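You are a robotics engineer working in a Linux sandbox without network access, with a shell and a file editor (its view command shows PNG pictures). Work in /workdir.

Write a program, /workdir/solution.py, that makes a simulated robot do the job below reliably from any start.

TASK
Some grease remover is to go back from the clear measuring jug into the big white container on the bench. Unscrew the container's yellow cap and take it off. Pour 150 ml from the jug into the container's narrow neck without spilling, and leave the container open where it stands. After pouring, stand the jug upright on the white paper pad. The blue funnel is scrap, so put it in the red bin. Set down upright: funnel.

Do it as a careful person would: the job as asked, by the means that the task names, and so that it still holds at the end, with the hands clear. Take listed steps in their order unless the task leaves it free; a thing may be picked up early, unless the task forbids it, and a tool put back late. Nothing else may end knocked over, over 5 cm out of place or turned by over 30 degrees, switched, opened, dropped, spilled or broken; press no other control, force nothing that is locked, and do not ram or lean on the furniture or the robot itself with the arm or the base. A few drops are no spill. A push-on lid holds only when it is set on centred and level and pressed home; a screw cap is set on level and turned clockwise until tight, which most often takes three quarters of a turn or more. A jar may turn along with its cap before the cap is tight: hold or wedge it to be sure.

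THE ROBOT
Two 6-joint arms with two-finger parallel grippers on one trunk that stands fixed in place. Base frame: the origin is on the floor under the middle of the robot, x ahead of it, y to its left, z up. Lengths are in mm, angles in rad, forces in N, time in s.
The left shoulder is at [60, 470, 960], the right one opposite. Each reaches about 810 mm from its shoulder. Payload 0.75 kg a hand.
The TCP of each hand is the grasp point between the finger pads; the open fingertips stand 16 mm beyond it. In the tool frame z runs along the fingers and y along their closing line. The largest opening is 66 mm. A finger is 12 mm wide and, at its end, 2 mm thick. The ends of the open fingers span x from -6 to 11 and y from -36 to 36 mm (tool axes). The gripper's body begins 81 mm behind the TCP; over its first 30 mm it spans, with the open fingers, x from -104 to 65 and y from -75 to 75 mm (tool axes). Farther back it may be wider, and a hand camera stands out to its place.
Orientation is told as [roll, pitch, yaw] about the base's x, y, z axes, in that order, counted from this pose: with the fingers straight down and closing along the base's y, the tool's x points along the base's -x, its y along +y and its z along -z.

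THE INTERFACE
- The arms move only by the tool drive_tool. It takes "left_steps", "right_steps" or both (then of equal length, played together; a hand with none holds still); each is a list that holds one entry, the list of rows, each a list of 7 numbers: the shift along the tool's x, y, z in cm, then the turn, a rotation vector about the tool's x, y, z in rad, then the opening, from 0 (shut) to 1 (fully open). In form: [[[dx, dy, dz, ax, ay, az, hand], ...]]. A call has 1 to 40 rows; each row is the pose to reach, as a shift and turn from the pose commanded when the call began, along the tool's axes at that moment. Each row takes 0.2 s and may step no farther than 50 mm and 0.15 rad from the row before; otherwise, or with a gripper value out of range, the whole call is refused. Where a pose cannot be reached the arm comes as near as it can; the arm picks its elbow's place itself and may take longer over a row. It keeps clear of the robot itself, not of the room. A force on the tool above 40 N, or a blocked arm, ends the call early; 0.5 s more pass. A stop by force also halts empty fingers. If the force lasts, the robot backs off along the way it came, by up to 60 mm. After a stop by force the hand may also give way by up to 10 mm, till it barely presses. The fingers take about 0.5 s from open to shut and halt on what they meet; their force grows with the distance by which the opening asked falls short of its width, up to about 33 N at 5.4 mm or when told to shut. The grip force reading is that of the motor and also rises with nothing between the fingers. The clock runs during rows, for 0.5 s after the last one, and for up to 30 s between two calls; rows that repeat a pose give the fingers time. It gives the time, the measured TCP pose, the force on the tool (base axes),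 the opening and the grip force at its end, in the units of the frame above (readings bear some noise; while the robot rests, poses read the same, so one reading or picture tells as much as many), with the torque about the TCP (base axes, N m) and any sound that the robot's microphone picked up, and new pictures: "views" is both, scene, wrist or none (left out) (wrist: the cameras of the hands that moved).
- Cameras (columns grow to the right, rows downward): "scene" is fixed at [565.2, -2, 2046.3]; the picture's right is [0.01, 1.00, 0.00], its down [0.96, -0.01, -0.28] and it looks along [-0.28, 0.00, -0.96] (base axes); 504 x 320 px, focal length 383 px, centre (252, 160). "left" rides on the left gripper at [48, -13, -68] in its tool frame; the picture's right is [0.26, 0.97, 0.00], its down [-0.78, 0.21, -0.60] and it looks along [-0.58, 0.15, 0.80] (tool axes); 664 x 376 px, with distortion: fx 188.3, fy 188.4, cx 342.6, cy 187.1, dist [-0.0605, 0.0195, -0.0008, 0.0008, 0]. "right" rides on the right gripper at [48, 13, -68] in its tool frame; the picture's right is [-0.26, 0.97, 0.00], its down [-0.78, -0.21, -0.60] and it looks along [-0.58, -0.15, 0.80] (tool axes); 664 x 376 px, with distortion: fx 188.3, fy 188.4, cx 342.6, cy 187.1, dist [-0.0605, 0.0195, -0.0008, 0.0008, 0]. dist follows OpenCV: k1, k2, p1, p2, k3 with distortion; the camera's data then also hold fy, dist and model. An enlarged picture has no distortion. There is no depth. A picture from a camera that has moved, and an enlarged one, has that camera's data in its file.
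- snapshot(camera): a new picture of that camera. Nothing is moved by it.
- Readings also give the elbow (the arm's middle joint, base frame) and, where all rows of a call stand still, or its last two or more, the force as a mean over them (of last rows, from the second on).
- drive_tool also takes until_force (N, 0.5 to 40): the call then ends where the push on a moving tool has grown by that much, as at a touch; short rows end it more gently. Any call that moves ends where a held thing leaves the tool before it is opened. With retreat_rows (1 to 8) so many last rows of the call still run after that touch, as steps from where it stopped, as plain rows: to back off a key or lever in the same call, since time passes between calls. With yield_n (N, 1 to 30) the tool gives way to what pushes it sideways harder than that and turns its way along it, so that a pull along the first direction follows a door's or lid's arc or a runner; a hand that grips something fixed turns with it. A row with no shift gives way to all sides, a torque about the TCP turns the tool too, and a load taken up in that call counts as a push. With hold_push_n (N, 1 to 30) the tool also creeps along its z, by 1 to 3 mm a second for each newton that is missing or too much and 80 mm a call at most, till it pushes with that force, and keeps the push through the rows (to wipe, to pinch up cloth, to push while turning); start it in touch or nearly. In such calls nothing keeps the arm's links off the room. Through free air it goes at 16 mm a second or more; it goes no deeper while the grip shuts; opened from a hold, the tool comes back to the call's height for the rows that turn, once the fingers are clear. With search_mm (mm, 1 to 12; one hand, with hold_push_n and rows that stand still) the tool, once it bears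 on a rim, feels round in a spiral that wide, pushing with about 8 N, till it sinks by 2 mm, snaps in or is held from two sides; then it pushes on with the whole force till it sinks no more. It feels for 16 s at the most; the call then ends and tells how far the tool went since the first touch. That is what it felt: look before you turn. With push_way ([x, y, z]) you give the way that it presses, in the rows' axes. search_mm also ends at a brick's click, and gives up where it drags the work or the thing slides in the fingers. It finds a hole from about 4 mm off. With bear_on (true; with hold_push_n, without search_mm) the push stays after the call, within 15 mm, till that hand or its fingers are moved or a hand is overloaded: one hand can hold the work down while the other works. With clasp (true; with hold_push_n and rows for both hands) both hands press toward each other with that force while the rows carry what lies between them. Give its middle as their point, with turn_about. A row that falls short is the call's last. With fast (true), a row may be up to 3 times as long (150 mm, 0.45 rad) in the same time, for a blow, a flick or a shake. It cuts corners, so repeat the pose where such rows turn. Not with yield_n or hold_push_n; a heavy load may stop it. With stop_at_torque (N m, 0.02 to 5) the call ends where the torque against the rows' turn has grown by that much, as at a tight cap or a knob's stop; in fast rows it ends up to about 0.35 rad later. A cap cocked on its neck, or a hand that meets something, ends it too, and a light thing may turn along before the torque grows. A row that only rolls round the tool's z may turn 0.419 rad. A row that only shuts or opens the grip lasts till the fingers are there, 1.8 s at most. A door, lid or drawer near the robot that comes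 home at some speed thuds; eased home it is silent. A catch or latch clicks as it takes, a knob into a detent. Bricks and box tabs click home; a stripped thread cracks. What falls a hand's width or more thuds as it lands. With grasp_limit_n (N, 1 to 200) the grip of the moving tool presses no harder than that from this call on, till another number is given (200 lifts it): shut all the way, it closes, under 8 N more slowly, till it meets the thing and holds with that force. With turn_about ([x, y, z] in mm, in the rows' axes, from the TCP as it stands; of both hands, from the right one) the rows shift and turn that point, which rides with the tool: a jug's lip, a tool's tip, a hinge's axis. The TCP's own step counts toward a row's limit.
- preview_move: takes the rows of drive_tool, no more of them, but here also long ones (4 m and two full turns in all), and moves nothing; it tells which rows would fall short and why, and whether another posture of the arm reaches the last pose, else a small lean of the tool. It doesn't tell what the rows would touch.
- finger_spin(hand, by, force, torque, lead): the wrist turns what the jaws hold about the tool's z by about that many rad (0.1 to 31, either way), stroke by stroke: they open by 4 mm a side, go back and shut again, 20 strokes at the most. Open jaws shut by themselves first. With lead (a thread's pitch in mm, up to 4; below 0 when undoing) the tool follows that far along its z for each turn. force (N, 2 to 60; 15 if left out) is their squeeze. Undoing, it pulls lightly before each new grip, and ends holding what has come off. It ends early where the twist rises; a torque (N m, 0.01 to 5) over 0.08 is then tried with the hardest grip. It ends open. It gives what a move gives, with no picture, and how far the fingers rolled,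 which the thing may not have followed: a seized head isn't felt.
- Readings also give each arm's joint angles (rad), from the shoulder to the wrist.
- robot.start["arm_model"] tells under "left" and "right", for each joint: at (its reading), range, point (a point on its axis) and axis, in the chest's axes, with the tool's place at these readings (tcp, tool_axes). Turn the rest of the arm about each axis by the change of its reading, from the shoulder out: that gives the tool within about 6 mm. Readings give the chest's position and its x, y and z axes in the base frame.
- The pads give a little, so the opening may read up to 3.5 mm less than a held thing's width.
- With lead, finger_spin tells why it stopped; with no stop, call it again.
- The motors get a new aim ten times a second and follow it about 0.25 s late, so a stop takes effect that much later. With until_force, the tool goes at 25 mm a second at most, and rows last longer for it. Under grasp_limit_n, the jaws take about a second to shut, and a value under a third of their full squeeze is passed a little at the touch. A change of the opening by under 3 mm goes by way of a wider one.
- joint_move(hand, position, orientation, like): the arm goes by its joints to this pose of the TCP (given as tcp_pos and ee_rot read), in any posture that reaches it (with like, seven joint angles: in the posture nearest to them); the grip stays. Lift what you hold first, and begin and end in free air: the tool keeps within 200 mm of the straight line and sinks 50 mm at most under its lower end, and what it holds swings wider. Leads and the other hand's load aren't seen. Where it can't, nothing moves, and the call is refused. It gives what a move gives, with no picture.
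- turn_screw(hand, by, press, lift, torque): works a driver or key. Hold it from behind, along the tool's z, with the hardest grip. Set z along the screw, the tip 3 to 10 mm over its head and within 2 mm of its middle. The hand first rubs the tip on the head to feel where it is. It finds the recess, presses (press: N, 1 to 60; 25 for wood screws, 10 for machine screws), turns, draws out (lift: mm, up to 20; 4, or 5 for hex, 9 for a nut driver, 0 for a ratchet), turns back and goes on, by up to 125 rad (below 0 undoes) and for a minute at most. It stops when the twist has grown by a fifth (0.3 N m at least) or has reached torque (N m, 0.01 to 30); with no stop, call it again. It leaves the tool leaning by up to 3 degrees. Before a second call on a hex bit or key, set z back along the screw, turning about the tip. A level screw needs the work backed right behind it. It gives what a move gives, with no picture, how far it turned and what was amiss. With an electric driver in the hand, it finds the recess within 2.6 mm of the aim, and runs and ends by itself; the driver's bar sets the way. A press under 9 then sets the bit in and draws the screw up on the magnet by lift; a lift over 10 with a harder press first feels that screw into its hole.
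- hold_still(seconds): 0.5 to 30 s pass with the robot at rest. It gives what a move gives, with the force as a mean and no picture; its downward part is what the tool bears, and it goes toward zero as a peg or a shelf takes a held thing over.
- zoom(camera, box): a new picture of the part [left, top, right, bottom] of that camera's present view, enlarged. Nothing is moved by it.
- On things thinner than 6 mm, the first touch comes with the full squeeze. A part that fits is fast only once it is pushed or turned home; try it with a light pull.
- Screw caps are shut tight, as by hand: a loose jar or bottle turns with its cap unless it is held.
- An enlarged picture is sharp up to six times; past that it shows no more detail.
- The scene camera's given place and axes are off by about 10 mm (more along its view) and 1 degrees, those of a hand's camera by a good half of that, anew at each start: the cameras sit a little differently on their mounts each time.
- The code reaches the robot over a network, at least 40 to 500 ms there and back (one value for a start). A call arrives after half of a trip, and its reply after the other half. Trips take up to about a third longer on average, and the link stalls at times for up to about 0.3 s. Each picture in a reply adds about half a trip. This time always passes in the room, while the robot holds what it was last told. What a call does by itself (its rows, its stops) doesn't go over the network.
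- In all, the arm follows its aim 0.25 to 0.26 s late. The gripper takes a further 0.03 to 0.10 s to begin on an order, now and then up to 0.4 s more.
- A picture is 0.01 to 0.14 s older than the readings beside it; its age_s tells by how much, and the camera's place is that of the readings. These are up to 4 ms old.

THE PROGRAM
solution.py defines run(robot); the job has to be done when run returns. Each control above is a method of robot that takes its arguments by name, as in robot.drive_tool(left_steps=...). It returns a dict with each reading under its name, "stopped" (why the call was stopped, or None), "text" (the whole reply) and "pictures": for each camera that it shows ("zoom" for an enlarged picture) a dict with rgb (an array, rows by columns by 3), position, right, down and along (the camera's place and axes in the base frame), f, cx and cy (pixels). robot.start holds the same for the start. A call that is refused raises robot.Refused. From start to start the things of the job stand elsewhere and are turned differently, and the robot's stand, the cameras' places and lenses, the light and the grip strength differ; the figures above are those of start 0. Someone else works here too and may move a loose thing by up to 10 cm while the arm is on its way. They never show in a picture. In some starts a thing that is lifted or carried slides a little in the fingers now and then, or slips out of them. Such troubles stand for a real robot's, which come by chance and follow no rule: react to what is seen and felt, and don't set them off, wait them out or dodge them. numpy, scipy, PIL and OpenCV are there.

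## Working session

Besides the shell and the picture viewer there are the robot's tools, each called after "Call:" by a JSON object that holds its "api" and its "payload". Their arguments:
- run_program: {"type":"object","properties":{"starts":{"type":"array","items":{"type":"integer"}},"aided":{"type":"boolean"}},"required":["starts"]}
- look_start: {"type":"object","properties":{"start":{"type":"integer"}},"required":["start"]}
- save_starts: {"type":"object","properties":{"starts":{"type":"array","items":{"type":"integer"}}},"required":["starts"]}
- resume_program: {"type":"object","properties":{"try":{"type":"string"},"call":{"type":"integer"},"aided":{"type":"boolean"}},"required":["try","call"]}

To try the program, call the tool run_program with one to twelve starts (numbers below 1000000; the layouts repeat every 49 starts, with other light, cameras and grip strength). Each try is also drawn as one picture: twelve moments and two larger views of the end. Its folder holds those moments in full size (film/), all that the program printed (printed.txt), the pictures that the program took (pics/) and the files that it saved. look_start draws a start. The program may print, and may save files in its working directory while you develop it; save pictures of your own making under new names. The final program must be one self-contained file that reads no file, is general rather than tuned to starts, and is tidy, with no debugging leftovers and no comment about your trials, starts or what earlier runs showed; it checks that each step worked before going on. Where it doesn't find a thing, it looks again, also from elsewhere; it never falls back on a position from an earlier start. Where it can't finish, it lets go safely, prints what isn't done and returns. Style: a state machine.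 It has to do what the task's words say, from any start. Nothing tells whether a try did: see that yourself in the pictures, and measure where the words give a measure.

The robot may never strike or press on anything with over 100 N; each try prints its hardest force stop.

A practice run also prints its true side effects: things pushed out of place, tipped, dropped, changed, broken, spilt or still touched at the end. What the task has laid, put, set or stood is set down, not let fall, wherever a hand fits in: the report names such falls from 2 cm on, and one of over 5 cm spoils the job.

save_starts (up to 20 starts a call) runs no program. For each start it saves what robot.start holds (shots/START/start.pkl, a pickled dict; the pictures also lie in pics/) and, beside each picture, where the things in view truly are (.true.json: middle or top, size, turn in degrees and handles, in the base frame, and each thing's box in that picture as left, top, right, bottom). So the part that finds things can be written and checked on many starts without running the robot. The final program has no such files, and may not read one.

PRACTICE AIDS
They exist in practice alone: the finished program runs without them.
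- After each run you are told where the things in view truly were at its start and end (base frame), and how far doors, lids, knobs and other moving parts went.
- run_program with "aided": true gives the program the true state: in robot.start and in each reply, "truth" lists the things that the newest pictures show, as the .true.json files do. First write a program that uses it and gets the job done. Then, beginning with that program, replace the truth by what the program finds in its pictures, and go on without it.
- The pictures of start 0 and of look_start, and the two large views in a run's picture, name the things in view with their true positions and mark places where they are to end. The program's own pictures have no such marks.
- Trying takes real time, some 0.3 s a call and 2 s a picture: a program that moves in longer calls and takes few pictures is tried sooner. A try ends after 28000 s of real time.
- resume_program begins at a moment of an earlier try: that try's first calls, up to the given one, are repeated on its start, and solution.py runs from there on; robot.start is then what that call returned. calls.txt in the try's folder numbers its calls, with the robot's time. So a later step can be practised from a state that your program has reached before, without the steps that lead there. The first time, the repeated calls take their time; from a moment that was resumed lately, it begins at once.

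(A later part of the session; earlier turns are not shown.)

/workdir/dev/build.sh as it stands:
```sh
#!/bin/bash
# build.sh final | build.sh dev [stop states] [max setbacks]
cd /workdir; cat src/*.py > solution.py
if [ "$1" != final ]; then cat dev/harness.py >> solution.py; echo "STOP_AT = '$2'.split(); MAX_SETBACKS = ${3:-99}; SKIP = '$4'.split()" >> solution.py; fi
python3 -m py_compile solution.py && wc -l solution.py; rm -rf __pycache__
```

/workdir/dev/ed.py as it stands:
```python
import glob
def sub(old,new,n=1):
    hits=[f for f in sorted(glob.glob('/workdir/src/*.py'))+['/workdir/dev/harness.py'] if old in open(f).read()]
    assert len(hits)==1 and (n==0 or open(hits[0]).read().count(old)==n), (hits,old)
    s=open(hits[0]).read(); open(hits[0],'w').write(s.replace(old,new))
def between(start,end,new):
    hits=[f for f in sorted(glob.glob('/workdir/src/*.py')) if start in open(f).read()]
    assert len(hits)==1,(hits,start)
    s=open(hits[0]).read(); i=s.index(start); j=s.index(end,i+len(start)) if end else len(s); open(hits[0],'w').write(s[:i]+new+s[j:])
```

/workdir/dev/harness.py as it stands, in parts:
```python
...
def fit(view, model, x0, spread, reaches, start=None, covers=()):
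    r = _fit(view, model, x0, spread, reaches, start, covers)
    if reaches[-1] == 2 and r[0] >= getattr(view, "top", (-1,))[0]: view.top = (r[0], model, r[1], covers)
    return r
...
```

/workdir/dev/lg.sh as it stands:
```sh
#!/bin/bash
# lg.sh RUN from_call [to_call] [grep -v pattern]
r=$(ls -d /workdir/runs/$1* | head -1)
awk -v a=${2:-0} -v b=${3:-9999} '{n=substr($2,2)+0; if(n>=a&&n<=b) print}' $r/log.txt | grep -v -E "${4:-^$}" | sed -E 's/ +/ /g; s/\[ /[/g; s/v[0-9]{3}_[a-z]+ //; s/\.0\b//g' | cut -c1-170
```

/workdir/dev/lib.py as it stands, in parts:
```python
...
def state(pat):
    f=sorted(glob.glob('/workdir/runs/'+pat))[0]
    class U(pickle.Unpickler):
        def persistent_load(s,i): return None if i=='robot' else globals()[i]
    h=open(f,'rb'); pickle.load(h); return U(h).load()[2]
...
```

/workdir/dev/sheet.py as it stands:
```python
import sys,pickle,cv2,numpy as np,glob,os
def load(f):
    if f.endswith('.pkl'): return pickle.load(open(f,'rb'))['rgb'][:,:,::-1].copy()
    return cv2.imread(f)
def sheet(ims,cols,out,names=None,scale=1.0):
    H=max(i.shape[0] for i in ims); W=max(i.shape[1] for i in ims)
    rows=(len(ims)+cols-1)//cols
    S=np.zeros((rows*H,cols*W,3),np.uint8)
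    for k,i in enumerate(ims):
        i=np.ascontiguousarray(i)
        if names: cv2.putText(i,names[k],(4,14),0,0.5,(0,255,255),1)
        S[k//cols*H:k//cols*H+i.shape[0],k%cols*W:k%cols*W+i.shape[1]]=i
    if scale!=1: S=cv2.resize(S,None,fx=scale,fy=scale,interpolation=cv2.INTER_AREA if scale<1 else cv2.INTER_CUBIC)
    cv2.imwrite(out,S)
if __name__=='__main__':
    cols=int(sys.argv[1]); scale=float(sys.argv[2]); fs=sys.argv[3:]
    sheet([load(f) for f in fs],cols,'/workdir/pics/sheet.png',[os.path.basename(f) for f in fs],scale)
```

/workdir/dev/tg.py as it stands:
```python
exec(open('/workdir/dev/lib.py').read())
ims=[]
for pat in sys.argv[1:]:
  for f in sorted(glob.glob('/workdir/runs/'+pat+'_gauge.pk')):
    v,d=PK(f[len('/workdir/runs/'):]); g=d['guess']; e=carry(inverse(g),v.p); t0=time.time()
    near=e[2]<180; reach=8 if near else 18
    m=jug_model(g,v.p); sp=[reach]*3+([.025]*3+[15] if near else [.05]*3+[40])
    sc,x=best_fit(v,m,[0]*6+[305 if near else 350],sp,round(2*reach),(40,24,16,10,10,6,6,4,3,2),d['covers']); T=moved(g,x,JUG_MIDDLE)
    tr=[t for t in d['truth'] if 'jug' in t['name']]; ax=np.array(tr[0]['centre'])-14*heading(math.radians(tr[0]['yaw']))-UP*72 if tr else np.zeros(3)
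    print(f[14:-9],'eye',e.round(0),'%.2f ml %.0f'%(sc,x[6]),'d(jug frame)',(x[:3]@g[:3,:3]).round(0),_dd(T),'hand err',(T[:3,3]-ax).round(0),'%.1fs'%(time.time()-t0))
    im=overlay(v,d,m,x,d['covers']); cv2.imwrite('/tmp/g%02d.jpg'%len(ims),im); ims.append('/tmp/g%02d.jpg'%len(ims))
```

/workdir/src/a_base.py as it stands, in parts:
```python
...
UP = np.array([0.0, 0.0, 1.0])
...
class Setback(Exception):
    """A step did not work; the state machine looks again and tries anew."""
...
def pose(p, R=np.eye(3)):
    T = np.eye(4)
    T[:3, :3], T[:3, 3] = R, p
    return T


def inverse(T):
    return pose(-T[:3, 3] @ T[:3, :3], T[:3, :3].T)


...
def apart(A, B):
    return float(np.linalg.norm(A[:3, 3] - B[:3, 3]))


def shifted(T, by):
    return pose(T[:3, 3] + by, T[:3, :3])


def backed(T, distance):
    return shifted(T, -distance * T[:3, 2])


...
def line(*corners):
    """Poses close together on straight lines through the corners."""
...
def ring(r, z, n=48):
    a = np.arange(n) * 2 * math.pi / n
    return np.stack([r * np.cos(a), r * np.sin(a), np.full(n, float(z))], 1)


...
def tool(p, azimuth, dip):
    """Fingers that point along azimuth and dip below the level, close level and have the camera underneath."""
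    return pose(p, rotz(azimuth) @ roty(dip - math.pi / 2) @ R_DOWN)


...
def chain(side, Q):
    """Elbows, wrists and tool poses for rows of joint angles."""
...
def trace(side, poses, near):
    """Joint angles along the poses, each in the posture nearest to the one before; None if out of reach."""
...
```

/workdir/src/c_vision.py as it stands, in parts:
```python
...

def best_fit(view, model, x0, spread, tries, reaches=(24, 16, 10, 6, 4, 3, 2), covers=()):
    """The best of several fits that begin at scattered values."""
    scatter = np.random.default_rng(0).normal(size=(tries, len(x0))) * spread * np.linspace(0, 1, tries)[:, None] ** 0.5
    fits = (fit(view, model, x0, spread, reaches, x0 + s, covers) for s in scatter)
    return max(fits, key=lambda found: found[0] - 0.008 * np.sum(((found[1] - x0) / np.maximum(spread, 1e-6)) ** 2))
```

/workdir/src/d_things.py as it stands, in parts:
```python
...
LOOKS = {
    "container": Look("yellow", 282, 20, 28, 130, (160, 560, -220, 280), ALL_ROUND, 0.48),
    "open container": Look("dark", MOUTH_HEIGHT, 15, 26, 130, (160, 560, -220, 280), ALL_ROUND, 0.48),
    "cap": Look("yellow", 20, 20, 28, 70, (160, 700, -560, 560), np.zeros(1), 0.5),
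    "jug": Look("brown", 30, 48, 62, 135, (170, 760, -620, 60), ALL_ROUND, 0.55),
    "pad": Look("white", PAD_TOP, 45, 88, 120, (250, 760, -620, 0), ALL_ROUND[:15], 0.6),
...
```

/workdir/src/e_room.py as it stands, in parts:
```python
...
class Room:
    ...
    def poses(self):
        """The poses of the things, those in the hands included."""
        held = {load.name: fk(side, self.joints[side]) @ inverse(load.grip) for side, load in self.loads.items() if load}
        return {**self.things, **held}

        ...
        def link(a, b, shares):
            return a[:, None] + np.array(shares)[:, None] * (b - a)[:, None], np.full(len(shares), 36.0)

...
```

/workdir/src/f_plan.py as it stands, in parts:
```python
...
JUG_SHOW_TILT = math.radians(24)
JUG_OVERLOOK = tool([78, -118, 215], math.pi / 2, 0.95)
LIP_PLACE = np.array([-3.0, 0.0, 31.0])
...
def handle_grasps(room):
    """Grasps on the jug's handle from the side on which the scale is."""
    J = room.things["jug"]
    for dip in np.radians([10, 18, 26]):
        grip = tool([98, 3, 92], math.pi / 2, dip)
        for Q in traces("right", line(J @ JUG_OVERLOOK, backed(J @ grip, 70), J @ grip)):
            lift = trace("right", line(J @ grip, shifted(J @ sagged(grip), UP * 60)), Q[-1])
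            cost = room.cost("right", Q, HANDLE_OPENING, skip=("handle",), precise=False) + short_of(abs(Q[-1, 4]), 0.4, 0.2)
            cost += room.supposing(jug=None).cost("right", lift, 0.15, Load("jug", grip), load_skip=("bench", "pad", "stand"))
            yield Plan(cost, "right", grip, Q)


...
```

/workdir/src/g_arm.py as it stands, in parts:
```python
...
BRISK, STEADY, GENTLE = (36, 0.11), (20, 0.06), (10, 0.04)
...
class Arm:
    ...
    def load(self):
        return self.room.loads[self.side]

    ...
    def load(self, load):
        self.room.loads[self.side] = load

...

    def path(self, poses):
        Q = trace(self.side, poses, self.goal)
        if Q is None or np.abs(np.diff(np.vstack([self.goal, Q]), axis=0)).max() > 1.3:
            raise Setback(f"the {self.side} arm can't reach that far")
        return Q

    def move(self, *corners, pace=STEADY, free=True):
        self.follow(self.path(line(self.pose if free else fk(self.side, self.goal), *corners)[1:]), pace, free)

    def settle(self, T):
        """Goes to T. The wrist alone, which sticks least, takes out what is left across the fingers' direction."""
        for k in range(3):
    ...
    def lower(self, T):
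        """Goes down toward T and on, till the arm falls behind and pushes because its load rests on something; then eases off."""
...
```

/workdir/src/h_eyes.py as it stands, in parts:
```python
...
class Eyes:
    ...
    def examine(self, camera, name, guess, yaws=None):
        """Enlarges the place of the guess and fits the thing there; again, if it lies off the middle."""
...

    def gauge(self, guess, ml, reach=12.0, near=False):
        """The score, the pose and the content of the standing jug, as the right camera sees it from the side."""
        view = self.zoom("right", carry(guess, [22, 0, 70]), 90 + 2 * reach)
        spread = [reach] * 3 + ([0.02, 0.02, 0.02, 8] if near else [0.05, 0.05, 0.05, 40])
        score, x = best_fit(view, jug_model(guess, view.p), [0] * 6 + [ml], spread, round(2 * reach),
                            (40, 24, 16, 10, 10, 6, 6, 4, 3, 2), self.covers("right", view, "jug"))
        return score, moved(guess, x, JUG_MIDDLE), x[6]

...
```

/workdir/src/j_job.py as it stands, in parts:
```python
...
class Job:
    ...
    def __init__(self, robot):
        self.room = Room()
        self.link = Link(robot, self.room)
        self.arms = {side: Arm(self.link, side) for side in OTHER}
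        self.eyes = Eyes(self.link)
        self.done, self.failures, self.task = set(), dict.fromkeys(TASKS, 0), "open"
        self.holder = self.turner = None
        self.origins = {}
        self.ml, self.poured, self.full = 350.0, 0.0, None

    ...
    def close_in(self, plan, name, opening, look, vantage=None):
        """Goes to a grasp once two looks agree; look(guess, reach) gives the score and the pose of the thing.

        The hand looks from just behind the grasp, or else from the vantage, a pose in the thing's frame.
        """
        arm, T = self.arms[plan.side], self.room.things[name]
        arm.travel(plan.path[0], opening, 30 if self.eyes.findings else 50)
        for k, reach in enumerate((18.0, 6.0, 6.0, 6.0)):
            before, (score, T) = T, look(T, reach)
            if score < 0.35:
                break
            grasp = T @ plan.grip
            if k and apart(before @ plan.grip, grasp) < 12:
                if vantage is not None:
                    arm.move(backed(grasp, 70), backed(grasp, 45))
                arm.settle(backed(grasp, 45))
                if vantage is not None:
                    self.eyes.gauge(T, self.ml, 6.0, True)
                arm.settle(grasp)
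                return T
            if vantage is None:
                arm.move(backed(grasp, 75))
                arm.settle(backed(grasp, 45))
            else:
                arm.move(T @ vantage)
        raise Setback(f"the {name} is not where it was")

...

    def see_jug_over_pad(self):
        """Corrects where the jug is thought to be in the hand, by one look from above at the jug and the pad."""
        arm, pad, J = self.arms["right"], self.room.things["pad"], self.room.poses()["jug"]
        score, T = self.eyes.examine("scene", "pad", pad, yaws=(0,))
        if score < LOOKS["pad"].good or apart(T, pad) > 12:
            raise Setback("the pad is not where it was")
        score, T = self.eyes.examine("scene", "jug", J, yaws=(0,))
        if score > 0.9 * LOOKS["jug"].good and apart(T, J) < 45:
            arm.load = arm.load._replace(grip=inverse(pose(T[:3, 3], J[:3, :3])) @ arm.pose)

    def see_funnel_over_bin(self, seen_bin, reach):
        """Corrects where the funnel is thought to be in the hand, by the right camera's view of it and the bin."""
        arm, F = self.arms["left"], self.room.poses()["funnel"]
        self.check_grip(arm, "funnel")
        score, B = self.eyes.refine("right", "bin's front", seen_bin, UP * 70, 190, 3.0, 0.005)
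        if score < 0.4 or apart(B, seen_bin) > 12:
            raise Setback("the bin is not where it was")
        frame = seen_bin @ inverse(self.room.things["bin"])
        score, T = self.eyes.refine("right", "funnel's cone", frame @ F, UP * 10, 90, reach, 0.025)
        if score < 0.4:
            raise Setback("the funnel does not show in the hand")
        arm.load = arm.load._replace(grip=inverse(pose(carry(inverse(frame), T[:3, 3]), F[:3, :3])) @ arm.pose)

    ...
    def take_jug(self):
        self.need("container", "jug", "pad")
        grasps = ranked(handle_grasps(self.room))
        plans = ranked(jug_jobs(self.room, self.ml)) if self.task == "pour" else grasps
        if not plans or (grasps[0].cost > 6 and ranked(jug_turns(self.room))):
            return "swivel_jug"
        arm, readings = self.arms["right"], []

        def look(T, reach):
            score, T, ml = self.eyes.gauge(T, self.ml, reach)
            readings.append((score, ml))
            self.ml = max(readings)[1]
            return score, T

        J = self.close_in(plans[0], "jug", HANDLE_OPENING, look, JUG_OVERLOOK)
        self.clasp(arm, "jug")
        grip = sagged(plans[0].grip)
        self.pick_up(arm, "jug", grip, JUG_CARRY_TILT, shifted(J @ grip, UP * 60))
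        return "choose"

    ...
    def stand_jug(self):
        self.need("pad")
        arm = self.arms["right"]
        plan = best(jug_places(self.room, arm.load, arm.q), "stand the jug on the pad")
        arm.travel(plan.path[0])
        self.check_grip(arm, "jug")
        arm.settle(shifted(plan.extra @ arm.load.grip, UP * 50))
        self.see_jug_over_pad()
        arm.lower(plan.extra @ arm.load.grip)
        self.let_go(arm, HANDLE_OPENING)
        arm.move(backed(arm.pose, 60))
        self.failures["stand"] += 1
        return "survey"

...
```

```bash
cd /workdir; cat > /tmp/e.py <<'E'
exec(open('/workdir/dev/ed.py').read())
between('    def path(self, poses):','    def move(','''    def path(self, poses):
        """The joint path through the poses, unless one is out of reach or the wrist would have to swing over."""
        Q = trace(self.side, poses, self.goal)
        if Q is not None:
            ends = np.vstack([self.goal, Q])
            corners, middles = (chain(self.side, rows)[2][:, :3, 3] for rows in (ends, (ends[1:] + ends[:-1]) / 2))
            if np.linalg.norm(middles - (corners[1:] + corners[:-1]) / 2, axis=1).max() < 15:
                return Q
        raise Setback(f"the {self.side} arm can't reach that far")

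''')
sub('JUG_OVERLOOK = tool([78, -118, 215], math.pi / 2, 0.95)','JUG_FAR_LOOK, JUG_NEAR_LOOK = tool([78, -118, 215], math.pi / 2, 0.95), tool([98, -70, 122], math.pi / 2, 0.58)')
sub('line(J @ JUG_OVERLOOK, backed(J @ grip, 70), J @ grip)','line(J @ JUG_FAR_LOOK, J @ JUG_NEAR_LOOK, backed(J @ grip, 45), J @ grip)')
sub('look, JUG_OVERLOOK)','look, JUG_NEAR_LOOK)')
sub('grip = tool([98, 3, 92]','grip = tool([98, 6, 92]')
sub('''                if vantage is not None:
                    arm.move(backed(grasp, 70), backed(grasp, 45))
                arm.settle(backed(grasp, 45))
                if vantage is not None:
                    self.eyes.gauge(T, self.ml, 6.0, True)
''','''                arm.settle(backed(grasp, 45))
''')
sub('enumerate((18.0, 6.0, 6.0, 6.0))','enumerate((18.0, 7.0, 6.0, 6.0))')
sub('def gauge(self, guess, ml, reach=12.0, near=False):','def gauge(self, guess, ml, reach):')
sub('spread = [reach] * 3 + ([0.02, 0.02, 0.02, 8] if near else [0.05, 0.05, 0.05, 40])','spread = [reach] * 3 + [0.015 + reach / 500] * 2 + [0.05, 35]')
between('def best_fit(',None,'''def best_fit(view, model, x0, spread, tries, reaches=(24, 16, 10, 6, 4, 3, 2), covers=()):
    """The best of several fits that begin at scattered values, and of some more that begin round the best of those."""
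    def merit(found):
        return found[0] - 0.008 * np.sum(((found[1] - x0) / np.maximum(spread, 1e-6)) ** 2)

    scatter = np.random.default_rng(0).normal(size=(tries, len(x0))) * spread * np.linspace(0, 1, tries)[:, None] ** 0.5
    first = max((fit(view, model, x0, spread, reaches, x0 + s, covers) for s in scatter), key=merit)
    more = [fit(view, model, x0, spread, reaches[-6:], first[1] + 0.4 * s, covers) for s in scatter[::-1][:tries // 2]]
    return max([first] + more, key=merit)
''')
between('    def see_jug_over_pad(','    def see_funnel_over_bin','''    def see_jug_over_pad(self, J):
        """Looks from above at the pad and at the jug in the hand, which is thought to be at J.

        Corrects how the jug is thought to lie in the hand, and gives how far it is from the middle of the pad.
        """
        arm, pad = self.arms["right"], self.room.things["pad"]
        score, seen_pad = self.eyes.examine("scene", "pad", pad, yaws=(0,))
        if score < LOOKS["pad"].good or apart(seen_pad, pad) > 15:
            raise Setback("the pad is not where it was")
        for by in np.vstack([np.zeros(3), ring(35, 0, 5)]):
            score, seen = self.eyes.examine("scene", "jug", shifted(J, by), yaws=(0,))
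            if score > 0.9 * LOOKS["jug"].good:
                off = (seen[:3, 3] - seen_pad[:3, 3]) * [1, 1, 0]
                at = pose(pad[:3, 3] + off + UP * (J[2, 3] - pad[2, 3]), self.room.poses()["jug"][:3, :3])
                arm.load = arm.load._replace(grip=inverse(at) @ arm.pose)
                return np.linalg.norm(off)
        raise Setback("the jug does not show over the pad")

''')
sub('''        self.see_jug_over_pad()
        arm.lower(plan.extra @ arm.load.grip)
''','''        self.see_jug_over_pad(self.room.poses()["jug"])
        for _ in range(3):
            arm.lower(plan.extra @ arm.load.grip)
            if self.see_jug_over_pad(plan.extra) < 10:
                break
            arm.move(shifted(arm.pose, UP * 35), pace=GENTLE, free=False)
        else:
            raise Setback("the jug does not come down on the middle of the pad")
''')
sub('self.ml, self.poured, self.full = 350.0','self.ml, self.poured, self.full = 320.0')
E
python3 /tmp/e.py; sed -i 's/\[305 if near else 350\]/[320]/; s/\[.025\]\*3+\[15\]/[.028,.028,.05,35]/' dev/tg.py; python3 dev/tg.py '031_start3/v0[34]*' '031_start6/v01[13]' '031_start12/v03[13]' '031_start30/v03[13]' '031_start34/v01[46]' '026*/*' '030_start15/*' '030_start12/v03*' '030_start3/*' | cut -c1-130;  python3 dev/tplan.py jug "range(0,39,3)" | cut -c1-150
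```

```text
031_start3/v033 eye [  64. -195.  246.] 0.64 ml 305 d(jug frame) [-18. -32.   1.] (405 -277 801 y-115 t0.5) hand err [ 4. 11.  1.]
031_start3/v044 eye [  64. -199.  239.] 0.69 ml 309 d(jug frame) [-17. -32.   1.] (404 -277 801 y-113 t0.4) hand err [ 4. 10.  1.]
031_start6/v011 eye [  62. -194.  246.] 0.68 ml 305 d(jug frame) [-3.  4. 15.] (286 -231 815 y5 t3.4) hand err [-5. 14. 15.] 2.9s
031_start6/v013 eye [  64. -199.  241.] 0.61 ml 305 d(jug frame) [-0. -1. -0.] (286 -232 815 y3 t3.1) hand err [-5. 13. 15.] 3.1s
031_start12/v031 eye [  59. -195.  240.] 0.73 ml 303 d(jug frame) [ 27. -12.   8.] (367 -269 808 y-48 t2.3) hand err [15.  4.  8.]
031_start12/v033 eye [  60. -191.  243.] 0.68 ml 305 d(jug frame) [ 2. -4.  3.] (367 -271 807 y-48 t2.1) hand err [15.  2.  7.] 2.
031_start30/v031 eye [  64. -193.  233.] 0.72 ml 272 d(jug frame) [-13.   4. -10.] (372 -276 790 y-42 t3.0) hand err [ -2. -13. -1
031_start30/v033 eye [  66. -195.  234.] 0.73 ml 303 d(jug frame) [1. 0. 2.] (373 -276 792 y-42 t2.9) hand err [ -1. -13.  -8.] 2.
031_start34/v014 eye [  68. -186.  245.] 0.66 ml 306 d(jug frame) [-8.  9.  2.] (397 -213 802 y11 t1.6) hand err [8. 7. 2.] 2.8s
031_start34/v016 eye [  67. -194.  239.] 0.62 ml 306 d(jug frame) [ 1. -1. -1.] (399 -215 801 y11 t1.8) hand err [10.  5.  1.] 2.8
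026_start2/v091 eye [  85. -143.  142.] 0.53 ml 308 d(jug frame) [-14.  -7.   6.] (316 -220 806 y-92 t2.1) hand err [7. 6. 6.] 1.1
026_start2/v093 eye [  83. -141.  144.] 0.52 ml 293 d(jug frame) [ 1. -1.  2.] (315 -222 809 y-94 t2.3) hand err [6. 4. 9.] 1.2s
030_start15/v032 eye [  86. -153.  132.] 0.53 ml 297 d(jug frame) [  4. -19.   5.] (383 -256 805 y-111 t0.8) hand err [3. 4. 5.] 1
030_start15/v034 eye [  90. -149.  133.] 0.61 ml 309 d(jug frame) [  3. -10.  11.] (383 -255 806 y-113 t2.0) hand err [3. 5. 6.] 1
030_start15/v036 eye [  88. -149.  132.] 0.60 ml 309 d(jug frame) [ 2.  0. -1.] (383 -256 805 y-112 t2.1) hand err [3. 4. 5.] 1.2s
030_start12/v030 eye [  76. -147.  132.] 0.68 ml 307 d(jug frame) [ 32. -19.   1.] (366 -279 801 y-49 t1.1) hand err [12. -7.  1.]
030_start12/v032 eye [  79. -148.  132.] 0.58 ml 307 d(jug frame) [1. 2. 1.] (368 -277 801 y-43 t1.2) hand err [15. -5.  1.] 1.3s
030_start3/v032 eye [  79. -149.  137.] 0.41 ml 310 d(jug frame) [-14. -32.  -2.] (400 -283 798 y-113 t1.2) hand err [ 1.  7. -2.]
030_start3/v051 eye [  87. -151.  133.] 0.44 ml 330 d(jug frame) [-14. -30.  -7.] (403 -282 793 y-110 t1.2) hand err [ 4.  8. -7.]
 0 yaw  -72 direct 8.5 (grasp 3.0) | cost 8.5 dip 10 psi 130 pour 5.5 bend 1.26 q4 0.11 place -70 0.0 routes [31, 20, 14, 11] 0.7s
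 3 yaw   81 direct - (grasp inf) turn -81 cost 7.1 dip 65 | cost 6.8 dip 10 psi 150 pour 3.7 bend 1.16 q4 0.17 place -70 0.2 routes [37, 22, 14, 15] 1
 6 yaw    7 direct 3.6 (grasp 2.8) | cost 3.6 dip 10 psi 160 pour 0.5 bend 1.45 q4 0.34 place -80 0.2 routes [37, 24, 13, 22] 1.1s
 9 yaw   21 direct 5.6 (grasp 3.0) | cost 5.6 dip 10 psi 130 pour 2.4 bend 1.42 q4 0.22 place -120 0.2 routes [20, 22, 15, 19] 1.1s
12 yaw  -85 direct - (grasp inf) turn 41 cost 5.9 dip 90 | cost 5.9 dip 10 psi 150 pour 2.9 bend 1.25 q4 0.13 place -70 0.2 routes [31, 22, 16, 15] 1.
15 yaw   98 direct - (grasp inf) turn 152 cost 7.0 dip 90 | cost 8.2 dip 18 psi 140 pour 4.1 bend 1.23 q4 0.18 place -80 0.0 routes [34, 22, 17, 14] 1
18 yaw   -2 direct 6.5 (grasp 2.8) | cost 6.5 dip 10 psi 120 pour 3.6 bend 1.38 q4 0.41 place -80 0.1 routes [38, 22, 15, 18] 1.3s
21 yaw  126 direct - (grasp inf) turn -126 cost 7.4 dip 65 | cost 8.0 dip 10 psi 130 pour 4.9 bend 1.08 q4 0.33 place -70 0.2 routes [38, 21, 14, 20] 
24 yaw  -90 direct 6.8 (grasp 4.5) | cost 6.8 dip 18 psi 150 pour 2.2 bend 1.28 q4 0.16 place -70 0.1 routes [37, 20, 23, 17] 1.1s
27 yaw  -85 direct - (grasp inf) turn 63 cost 6.2 dip 90 | cost 4.1 dip 10 psi 160 pour 1.2 bend 1.33 q4 0.22 place -90 0.1 routes [32, 21, 16, 23] 1.
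30 yaw -179 direct - (grasp inf) turn 135 cost 6.7 dip 90 | cost 6.8 dip 10 psi 150 pour 4.0 bend 1.21 q4 0.09 place -80 0.1 routes [31, 21, 16, 17] 1
33 yaw   88 direct - (grasp inf) turn -88 cost 7.0 dip 65 | cost 5.7 dip 10 psi 130 pour 2.7 bend 1.41 q4 0.21 place -70 0.0 routes [18, 22, 15, 13] 1
36 yaw  -82 direct - (grasp inf) turn 38 cost 6.1 dip 90 | cost 6.0 dip 10 psi 130 pour 3.1 bend 1.39 q4 0.19 place -90 0.0 routes [31, 22, 17, 17] 0.
```

```bash
cd /workdir; dev/build.sh dev "" 3 ""
```

```text
1960 solution.py
```

Call:
{"api": "run_program", "payload": {"starts": [0,1,3,4,5,7,26,30], "aided": true}}

```text
start 0: the program ran to its end; ended at 265 s after 125 calls; force stops 0; side effects: none; picture: runs/032_start0/film.png
truly, at the start (base frame, mm): grease remover container middle [353.0, 58.0, 941.0], turned -164.0 degrees; measuring jug middle [339.0, -191.0, 872.0], turned -72.0 degrees; inspection pad middle [527.0, -143.0, 804.0], turned -30.0 degrees; funnel middle [514.0, 403.0, 862.0], turned 168.0 degrees; reject bin top [555.0, 90.0, 804.0], turned 0.0 degrees; lid middle [353.0, 58.0, 1075.0], turned -165.0 degrees
truly, at the end (base frame, mm): grease remover container middle [355.0, 60.0, 941.0], turned -165.0 degrees; measuring jug middle [339.0, -191.0, 872.0], turned -72.0 degrees; inspection pad middle [527.0, -143.0, 804.0], turned -30.0 degrees; funnel middle [514.0, 403.0, 862.0], turned 168.0 degrees; reject bin top [555.0, 90.0, 804.0], turned 0.0 degrees; air valve middle [642.0, -400.0, 860.0], turned to 0.0 degrees (shut 0.0, open 90.0); tool drawer middle [453.0, -80.0, 687.0], slid to 0.0 (shut 0.0, open 360.0); sponge middle [725.0, -255.0, 816.0]
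truly, parts that move: tool drawer slides from 0 (shut) to 360 (open) mm: 0 at the start, 0 to 0 on the way, 0 at the end; height gauge lever turns from 0 (shut) to 60 (open) degrees: -0 at the start, -0 to -0 on the way, -0 at the end; gauge platen slides from 0 (shut) to 55 (open) mm: -0 at the start, -0 to -0 on the way, -0 at the end; air valve turns from 0 (shut) to 90 (open) degrees: 0 at the start, 0 to 0 on the way, 0 at the end
#10 hold_container: Setback: the right arm did not get through: None
#97 take_jug: Setback: the jug is not where it was
#111 take_jug: Setback: the jug is not where it was
#125 take_jug: the jug is not where it was
Not done: 150 ml are not poured
Not done: the jug is not on the pad
Not done: the funnel is not upright in the bin
Poured 0 ml
ml None 302.9952288841618 real 623

start 1: the program ran to its end; ended at 442 s after 292 calls; force stops 0; side effects: none; picture: runs/032_start1/film.png
truly, at the start (base frame, mm): grease remover container middle [292.0, 50.0, 941.0], turned 90.0 degrees; measuring jug middle [306.0, -253.0, 872.0], turned 91.0 degrees; inspection pad middle [447.0, -253.0, 804.0], turned -98.0 degrees; funnel middle [291.0, 258.0, 862.0], turned -177.0 degrees; reject bin top [447.0, 10.0, 804.0], turned 0.0 degrees; steel ring middle [607.0, 490.0, 893.0], turned -20.0 degrees; air valve middle [592.0, -450.0, 860.0], turned to 0.0 degrees (shut 0.0, open 90.0); lid middle [292.0, 50.0, 1075.0], turned 90.0 degrees
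truly, at the end (base frame, mm): grease remover container middle [297.0, 49.0, 941.0], turned 89.0 degrees; measuring jug middle [453.0, -264.0, 881.0], turned -59.0 degrees; inspection pad middle [447.0, -253.0, 804.0], turned -98.0 degrees; funnel middle [443.0, 22.0, 866.0], turned -120.0 degrees; lid middle [386.0, -392.0, 811.0], turned -2.0 degrees
truly, parts that move: air valve turns from 0 (shut) to 90 (open) degrees: 0 at the start, 0 to 0 on the way, 0 at the end; height gauge lever turns from 0 (shut) to 60 (open) degrees: -0 at the start, -0 to -0 on the way, -0 at the end; gauge platen slides from 0 (shut) to 55 (open) mm: -0 at the start, -0 to -0 on the way, -0 at the end; height gauge zero button slides from 0 (shut) to 4 (open) mm: -0 at the start, -0 to -0 on the way, -0 at the end; tool drawer slides from 0 (shut) to 360 (open) mm: 0 at the start, 0 to 0 on the way, 0 at the end; emergency stop button slides from 0 (shut) to 8 (open) mm: 0 at the start, 0 to 0 on the way, 0 at the end; belt speed dial turns from 0 (shut) to 120 (open) degrees: 60 at the start, 60 to 60 on the way, 60 at the end; reset button slides from 0 (shut) to 4 (open) mm: -0 at the start, -0 to -0 on the way, -0 at the end
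Poured 146 ml
ml 306.1692869625802 159.7058581599303 real 1651

start 3: the program ran to its end; ended at 458 s after 305 calls; force stops 0; side effects: none; picture: runs/032_start3/film.png
truly, at the start (base frame, mm): grease remover container middle [380.0, 0.0, 941.0], turned 90.0 degrees; measuring jug middle [395.0, -270.0, 872.0], turned 81.0 degrees; inspection pad middle [570.0, -256.0, 804.0], turned 0.0 degrees; funnel middle [400.0, 234.0, 862.0], turned 21.0 degrees; reject bin top [535.0, -40.0, 804.0], turned 0.0 degrees; steel ring middle [657.0, 440.0, 893.0], turned -20.0 degrees
truly, at the end (base frame, mm): grease remover container middle [383.0, -2.0, 941.0], turned 91.0 degrees; measuring jug middle [575.0, -272.0, 881.0], turned -89.0 degrees; inspection pad middle [570.0, -256.0, 804.0], turned 0.0 degrees; funnel middle [544.0, -17.0, 866.0], turned -64.0 degrees; reject bin top [535.0, -40.0, 804.0], turned 0.0 degrees
truly, parts that move: height gauge lever turns from 0 (shut) to 60 (open) degrees: -0 at the start, -0 to -0 on the way, -0 at the end; gauge platen slides from 0 (shut) to 55 (open) mm: -0 at the start, -0 to -0 on the way, -0 at the end; tool drawer slides from 0 (shut) to 360 (open) mm: 0 at the start, 0 to 0 on the way, 0 at the end; air valve turns from 0 (shut) to 90 (open) degrees: 0 at the start, 0 to 0 on the way, 0 at the end; emergency stop button slides from 0 (shut) to 8 (open) mm: 0 at the start, 0 to 0 on the way, 0 at the end; belt speed dial turns from 0 (shut) to 120 (open) degrees: 60 at the start, 60 to 60 on the way, 60 at the end; reset button slides from 0 (shut) to 4 (open) mm: -0 at the start, -0 to -0 on the way, -0 at the end; mastering button slides from 0 (shut) to 4 (open) mm: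 -0 at the start, -0 to -0 on the way, -0 at the end
Poured 151 ml
ml 306.06528295504836 154.62562030749797 real 1664

start 4: the program ran to its end; ended at 458 s after 350 calls; force stops 0; side effects: none; picture: runs/032_start4/film.png
truly, at the start (base frame, mm): grease remover container middle [284.0, 100.0, 941.0], turned 90.0 degrees; measuring jug middle [284.0, -165.0, 872.0], turned -90.0 degrees; inspection pad middle [438.0, -141.0, 804.0], turned -177.0 degrees; funnel middle [408.0, 296.0, 862.0], turned -145.0 degrees; reject bin top [439.0, 60.0, 804.0], turned 0.0 degrees; lid middle [284.0, 100.0, 1075.0], turned 90.0 degrees; steel ring middle [607.0, 540.0, 893.0], turned -20.0 degrees; air valve middle [592.0, -400.0, 860.0], turned to 0.0 degrees (shut 0.0, open 90.0)
truly, at the end (base frame, mm): grease remover container middle [287.0, 100.0, 941.0], turned 89.0 degrees; measuring jug middle [443.0, -155.0, 881.0], turned -68.0 degrees; inspection pad middle [438.0, -141.0, 804.0], turned -177.0 degrees; funnel middle [429.0, 80.0, 866.0], turned -130.0 degrees; reject bin top [439.0, 60.0, 804.0], turned 0.0 degrees
truly, parts that move: air valve turns from 0 (shut) to 90 (open) degrees: 0 at the start, 0 to 0 on the way, 0 at the end; height gauge lever turns from 0 (shut) to 60 (open) degrees: -0 at the start, -0 to -0 on the way, -0 at the end; gauge platen slides from 0 (shut) to 55 (open) mm: -0 at the start, -0 to -0 on the way, -0 at the end; height gauge zero button slides from 0 (shut) to 4 (open) mm: -0 at the start, -0 to -0 on the way, -0 at the end; tool drawer slides from 0 (shut) to 360 (open) mm: 0 at the start, 0 to 0 on the way, 0 at the end; emergency stop button slides from 0 (shut) to 8 (open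) mm: 0 at the start, 0 to 0 on the way, 0 at the end; main switch turns from 0 (shut) to 90 (open) degrees: 90 at the start, 90 to 90 on the way, 90 at the end; gauge start button slides from 0 (shut) to 4 (open) mm: -0 at the start, -0 to -0 on the way, -0 at the end
Poured 150 ml
ml 305.8328334069006 155.7312275835716 real 1764

start 5: the program ran to its end; ended at 488 s after 282 calls; force stops 0; side effects: none; picture: runs/032_start5/film.png
truly, at the start (base frame, mm): grease remover container middle [398.0, 50.0, 941.0], turned 90.0 degrees; measuring jug middle [391.0, -175.0, 872.0], turned -84.0 degrees; inspection pad middle [481.0, -392.0, 804.0], turned 17.0 degrees; funnel middle [531.0, 273.0, 862.0], turned -30.0 degrees; reject bin top [553.0, 10.0, 804.0], turned 0.0 degrees; lid middle [398.0, 50.0, 1075.0], turned 90.0 degrees
truly, at the end (base frame, mm): grease remover container middle [402.0, 48.0, 941.0], turned 91.0 degrees; measuring jug middle [485.0, -398.0, 881.0], turned -93.0 degrees; inspection pad middle [481.0, -392.0, 804.0], turned 17.0 degrees; funnel middle [558.0, 24.0, 866.0], turned -50.0 degrees; reject bin top [553.0, 10.0, 804.0], turned 0.0 degrees
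truly, parts that move: height gauge lever turns from 0 (shut) to 60 (open) degrees: -0 at the start, -0 to -0 on the way, -0 at the end; gauge platen slides from 0 (shut) to 55 (open) mm: -0 at the start, -0 to -0 on the way, -0 at the end; tool drawer slides from 0 (shut) to 360 (open) mm: 0 at the start, 0 to 0 on the way, 0 at the end; air valve turns from 0 (shut) to 90 (open) degrees: 0 at the start, 0 to 0 on the way, 0 at the end; reset button slides from 0 (shut) to 4 (open) mm: -0 at the start, -0 to -0 on the way, -0 at the end; belt speed dial turns from 0 (shut) to 120 (open) degrees: 60 at the start, 60 to 60 on the way, 60 at the end; gauge start button slides from 0 (shut) to 4 (open) mm: -0 at the start, -0 to -0 on the way, -0 at the end; mastering button slides from 0 (shut) to 4 (open) mm: -0 at the start, -0 to -0 on the way, -0 at the end
Poured 148 ml
ml 306.37827567369465 158.39925673466405 real 1718

start 7: the program ran to its end; ended at 353 s after 208 calls; force stops 0; side effects: spilled 70 ml or g; jug is still touched; something was spilt; picture: runs/032_start7/film.png
truly, at the start (base frame, mm): grease remover container middle [308.0, 50.0, 941.0], turned 90.0 degrees; measuring jug middle [304.0, -236.0, 872.0], turned -108.0 degrees; inspection pad middle [411.0, -447.0, 804.0], turned 45.0 degrees; funnel middle [476.0, 255.0, 862.0], turned 125.0 degrees; reject bin top [463.0, 10.0, 804.0], turned 0.0 degrees; steel ring middle [607.0, 490.0, 893.0], turned -20.0 degrees; air valve middle [592.0, -450.0, 860.0], turned to 0.0 degrees (shut 0.0, open 90.0); lid middle [308.0, 50.0, 1075.0], turned 90.0 degrees
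truly, at the end (base frame, mm): grease remover container middle [313.0, 49.0, 941.0], turned 90.0 degrees; measuring jug middle [429.0, -46.0, 1128.0], turned -45.0 degrees; inspection pad middle [411.0, -447.0, 804.0], turned 45.0 degrees; funnel middle [476.0, 255.0, 862.0], turned 125.0 degrees; height gauge lever middle [606.0, 7.0, 938.0], turned to -0.0 degrees (shut 0.0, open 60.0); reject bin middle [463.0, 10.0, 862.0], turned 0.0 degrees; gauge platen middle [608.0, 50.0, 838.0], slid to -0.0 (shut 0.0, open 55.0); height gauge middle [628.0, 50.0, 905.0], turned -90.0 degrees; rubber stamp middle [628.0, -95.0, 839.0], turned -90.0 degrees; lid middle [482.0, -251.0, 811.0], turned 5.0 degrees; steel ring middle [607.0, 490.0, 893.0], turned -20.0 degrees; height gauge zero button middle [693.0, 95.0, 839.0], slid to -0.0 (shut 0.0, open 4.0); nail brush middle [658.0, -210.0, 817.0], turned -88.0 degrees; steel ring middle [695.0, 490.0, 893.0], turned -65.0 degrees
truly, parts that move: air valve turns from 0 (shut) to 90 (open) degrees: 0 at the start, 0 to 0 on the way, 0 at the end; height gauge lever turns from 0 (shut) to 60 (open) degrees: -0 at the start, -0 to -0 on the way, -0 at the end; gauge platen slides from 0 (shut) to 55 (open) mm: -0 at the start, -0 to -0 on the way, -0 at the end; height gauge zero button slides from 0 (shut) to 4 (open) mm: -0 at the start, -0 to -0 on the way, -0 at the end; tool drawer slides from 0 (shut) to 360 (open) mm: 0 at the start, 0 to 0 on the way, 0 at the end; belt speed dial turns from 0 (shut) to 120 (open) degrees: 60 at the start, 60 to 60 on the way, 60 at the end; emergency stop button slides from 0 (shut) to 8 (open) mm: 0 at the start, 0 to 0 on the way, 0 at the end; mastering button slides from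 0 (shut) to 4 (open) mm: -0 at the start, -0 to -0 on the way, -0 at the end
#102 pour: Setback: the right arm did not get through: None
#127 pour: Setback: the jug does not show in the hand
#184 pour: Setback: the lip does not come to rest over the neck
#208 pour: the right arm did not get through: None
Not done: 150 ml are not poured
Not done: the jug is not on the pad
Not done: the funnel is not upright in the bin
Poured 0 ml
ml 181.68844620288678 181.68844620288678 real 1290

start 26: the program ran to its end; ended at 295 s after 171 calls; force stops 0; side effects: jug is still touched; picture: runs/032_start26/film.png
truly, at the start (base frame, mm): grease remover container middle [437.0, 59.0, 941.0], turned 92.0 degrees; measuring jug middle [447.0, -224.0, 872.0], turned -50.0 degrees; inspection pad middle [652.0, -237.0, 804.0], turned -89.0 degrees; funnel middle [517.0, 264.0, 862.0], turned -18.0 degrees; reject bin top [605.0, 34.0, 804.0], turned 0.0 degrees; lid middle [437.0, 59.0, 1075.0], turned 92.0 degrees
truly, at the end (base frame, mm): grease remover container middle [440.0, 57.0, 941.0], turned 93.0 degrees; measuring jug middle [576.0, -45.0, 1115.0], turned -43.0 degrees; inspection pad middle [652.0, -237.0, 804.0], turned -89.0 degrees; funnel middle [517.0, 264.0, 862.0], turned -18.0 degrees; reject bin top [605.0, 34.0, 804.0], turned 0.0 degrees; height gauge lever middle [748.0, 31.0, 938.0], turned to -0.0 degrees (shut 0.0, open 60.0); reject bin middle [605.0, 34.0, 862.0], turned 0.0 degrees; rubber stamp middle [770.0, -71.0, 839.0], turned -90.0 degrees; height gauge middle [770.0, 74.0, 905.0], turned -90.0 degrees; gauge platen middle [750.0, 74.0, 838.0], slid to -0.0 (shut 0.0, open 55.0); gauge start button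 middle [875.0, -95.0, 864.0], slid to -0.0 (shut 0.0, open 4.0); steel ring middle [707.0, 490.0, 893.0], turned -20.0 degrees; mastering button middle [875.0, -150.0, 864.0], slid to -0.0 (shut 0.0, open 4.0); nail brush middle [800.0, -186.0, 817.0], turned -88.0 degrees; reset button middle [875.0, -205.0, 864.0], slid to -0.0 (shut 0.0, open 4.0); belt speed dial middle [875.0, -265.0, 870.0], turned to 60.0 degrees (shut 0.0, open 120.0)
truly, parts that move: height gauge lever turns from 0 (shut) to 60 (open) degrees: -0 at the start, -0 to -0 on the way, -0 at the end; gauge platen slides from 0 (shut) to 55 (open) mm: -0 at the start, -0 to -0 on the way, -0 at the end; height gauge zero button slides from 0 (shut) to 4 (open) mm: -0 at the start, -0 to -0 on the way, -0 at the end; tool drawer slides from 0 (shut) to 360 (open) mm: 0 at the start, 0 to 0 on the way, 0 at the end; gauge start button slides from 0 (shut) to 4 (open) mm: -0 at the start, -0 to -0 on the way, -0 at the end; mastering button slides from 0 (shut) to 4 (open) mm: -0 at the start, -0 to -0 on the way, -0 at the end; air valve turns from 0 (shut) to 90 (open) degrees: 0 at the start, 0 to 0 on the way, 0 at the end; emergency stop button slides from 0 (shut) to 8 (open) mm: 0 at the start, 0 to 0 on the way, 0 at the end
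#74 lay_cap: Setback: the right arm did not get through: None
#134 pour: Setback: the jug does not show in the hand
#148 pour: Setback: the jug does not show in the hand
#171 pour: the jug does not show in the hand
Not done: 150 ml are not poured
Not done: the jug is not on the pad
Not done: the funnel is not upright in the bin
Poured 0 ml
ml None 305.4826716509519 real 767

start 30: the program ran to its end; ended at 294 s after 140 calls; force stops 0; side effects: jug is still touched; picture: runs/032_start30/film.png
truly, at the start (base frame, mm): grease remover container middle [356.0, 23.0, 941.0], turned 124.0 degrees; measuring jug middle [354.0, -272.0, 872.0], turned -179.0 degrees; inspection pad middle [537.0, -317.0, 804.0], turned -11.0 degrees; funnel middle [449.0, 344.0, 862.0], turned -108.0 degrees; reject bin top [555.0, 42.0, 804.0], turned 0.0 degrees; steel ring middle [657.0, 490.0, 893.0], turned -20.0 degrees
truly, at the end (base frame, mm): grease remover container middle [356.0, 22.0, 941.0], turned 125.0 degrees; measuring jug middle [498.0, -62.0, 1089.0], turned -33.0 degrees; inspection pad middle [537.0, -317.0, 804.0], turned -11.0 degrees; funnel middle [449.0, 344.0, 862.0], turned -108.0 degrees; reject bin top [555.0, 42.0, 804.0], turned 0.0 degrees; height gauge lever middle [698.0, 39.0, 938.0], turned to -0.0 degrees (shut 0.0, open 60.0); reject bin middle [555.0, 42.0, 862.0], turned 0.0 degrees; rubber stamp middle [720.0, -63.0, 839.0], turned -90.0 degrees; height gauge middle [720.0, 82.0, 905.0], turned -90.0 degrees; gauge platen middle [700.0, 82.0, 838.0], slid to -0.0 (shut 0.0, open 55.0); nail brush middle [750.0, -178.0, 817.0], turned -88.0 degrees; gauge start button middle [825.0, -95.0, 864.0],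 slid to -0.0 (shut 0.0, open 4.0); mastering button middle [825.0, -150.0, 864.0], slid to -0.0 (shut 0.0, open 4.0); reset button middle [825.0, -205.0, 864.0], slid to -0.0 (shut 0.0, open 4.0); belt speed dial middle [825.0, -265.0, 870.0], turned to 60.0 degrees (shut 0.0, open 120.0); sponge middle [725.0, -303.0, 816.0]
truly, parts that move: height gauge lever turns from 0 (shut) to 60 (open) degrees: -0 at the start, -0 to -0 on the way, -0 at the end; gauge platen slides from 0 (shut) to 55 (open) mm: -0 at the start, -0 to -0 on the way, -0 at the end; tool drawer slides from 0 (shut) to 360 (open) mm: 0 at the start, 0 to 0 on the way, 0 at the end; air valve turns from 0 (shut) to 90 (open) degrees: 0 at the start, 0 to 0 on the way, 0 at the end; reset button slides from 0 (shut) to 4 (open) mm: -0 at the start, -0 to -0 on the way, -0 at the end; mastering button slides from 0 (shut) to 4 (open) mm: -0 at the start, -0 to -0 on the way, -0 at the end; gauge start button slides from 0 (shut) to 4 (open) mm: -0 at the start, -0 to -0 on the way, -0 at the end; belt speed dial turns from 0 (shut) to 120 (open) degrees: 60 at the start, 60 to 60 on the way, 60 at the end
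#106 pour: Setback: the neck is not where it was
#116 pour: Setback: the neck is not where it was
#126 pour: Setback: the neck is not where it was
#140 pour: the jug does not show in the hand
Not done: 150 ml are not poured
Not done: the jug is not on the pad
Not done: the funnel is not upright in the bin
Poured 0 ml
ml None 305.2175063563694 real 693
```

```bash
cd /workdir; cat > dev/t1.py <<'E'
exec(open('/workdir/dev/lib.py').read())
np.set_printoptions(precision=2)
for p in ('032_start0/state_010_surv*','032_start7/state_102_surv*','032_start26/state_074_surv*'):
    b=state(p); print(p,b.room.joints['right']); print([l for l in b.link.readings['text'].split('\n') if ':' in l and ('hand' in l or 'row' in l)])
E
python3 dev/t1.py; dev/lg.sh 032_start0 8 10 examine; dev/lg.sh 032_start7 92 102 examine;  dev/lg.sh 032_start26 70 75 examine
```

```text
032_start0/state_010_surv* [ 1.03 -0.8   2.28  0.4   0.01 -0.79]
["right hand out of reach, approached as far as the arm can: row 24 (row 24: the arm can't take that pose from this posture; short by 8.0 mm and 0.017 rad)"]
032_start7/state_102_surv* [ 0.66  0.11  1.75  0.37  0.08 -0.59]
[]
032_start26/state_074_surv* [ 0.67  0.15  1.64  1.25  0.02 -1.07]
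["right hand out of reach, approached as far as the arm can: row 14 (row 14: the arm can't take that pose from this posture; short by 14.0 mm and 0.052 rad)"]
 4.9 #9 STATE choose cpu 7 real 27
 4.9 #9 STATE hold_container cpu 7 real 27
 4.9 #9 plan hold the container and turn its cap right 3.8
 20.4 #10 SETBACK the right arm did not get through: None
 20.4 #10 STATE survey cpu 8 real 37
 181.5 #92 mv right [287. -306. 886.] err [-0.7 0.1 -1.1] 0.3deg w 33 F [-0.7, 5.7, 0.6] bend 2.38
 183 #93 grip right [287. -307. 885.] err [-0.5 -1. -1.7] 0.5deg w 8.4 F [1, 4, 3.5] bend 2.39
 185.3 #94 mv right [288. -309. 942.] err [-0.1 -2.4 -4.9] 2.5deg w 8.7 F [0.8, -0.9, -16.8] bend 2.37
 185.3 #94 STATE choose cpu 23 real 457
 185.3 #94 STATE pour cpu 23 real 457
 185.3 #94 plan pour right 2.9
 191.3 #95 mv left [455. 215. 1135.] err [-4.3 -5.3 -10.2] 2.5deg w 45.3 F [-18.6, 4, -5] bend 1.07
 191.3 #97 neck 0.97 (array([-9.83, 4.27, 21.61]), array([0.32, 3.03])) container=[313, 49, 941] y90 t0
 200.1 #99 mv right [516. -120. 1134.] err [-14.1 -56.4 -17. ] 16.5deg w 8.7 F [-14.2, -5.8, -0.7] bend 1.51
 200.1 #100 neck 0.97 (array([-9.17, 3.71, 22.23]), array([0.32, 3.03])) container=[313, 49, 941] y90 t0
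 200.1 #101 JUG 0.62 ml 306.7 (298.5) tilt 14.88 head -750 roll 5 lip [-98.9 -7.6 81.4] jug=[473, -65, 1102] y-55 t14
 206.6 #102 SETBACK the right arm did not get through: None
 206.6 #102 STATE survey cpu 27 real 524
 135.4 #70 grip left [440. 135. 1002.] err [1.3 -0.3 -0.3] 0.8deg w 45.3 F [-6, 0.1, 1.2] bend 1.66
 136.9 #71 mv left [435. 202. 1017.] err [-2.1 5.4 -5.2] 0.8deg w 45.3 F [15.2, -4.9, -3.7] bend 1.74
 144.6 #73 mv left [249. 624. 1158.] err [1.2 -3.9 3.5] 1.6deg w 45.3 F [1, -0.1, -9.3] bend 1.50
 144.6 #73 STATE lay_cap cpu 14 real 362
 144.6 #73 plan lay the cap down right 1.2
 148.4 #74 SETBACK the right arm did not get through: None
 148.4 #74 STATE survey cpu 14 real 373
```

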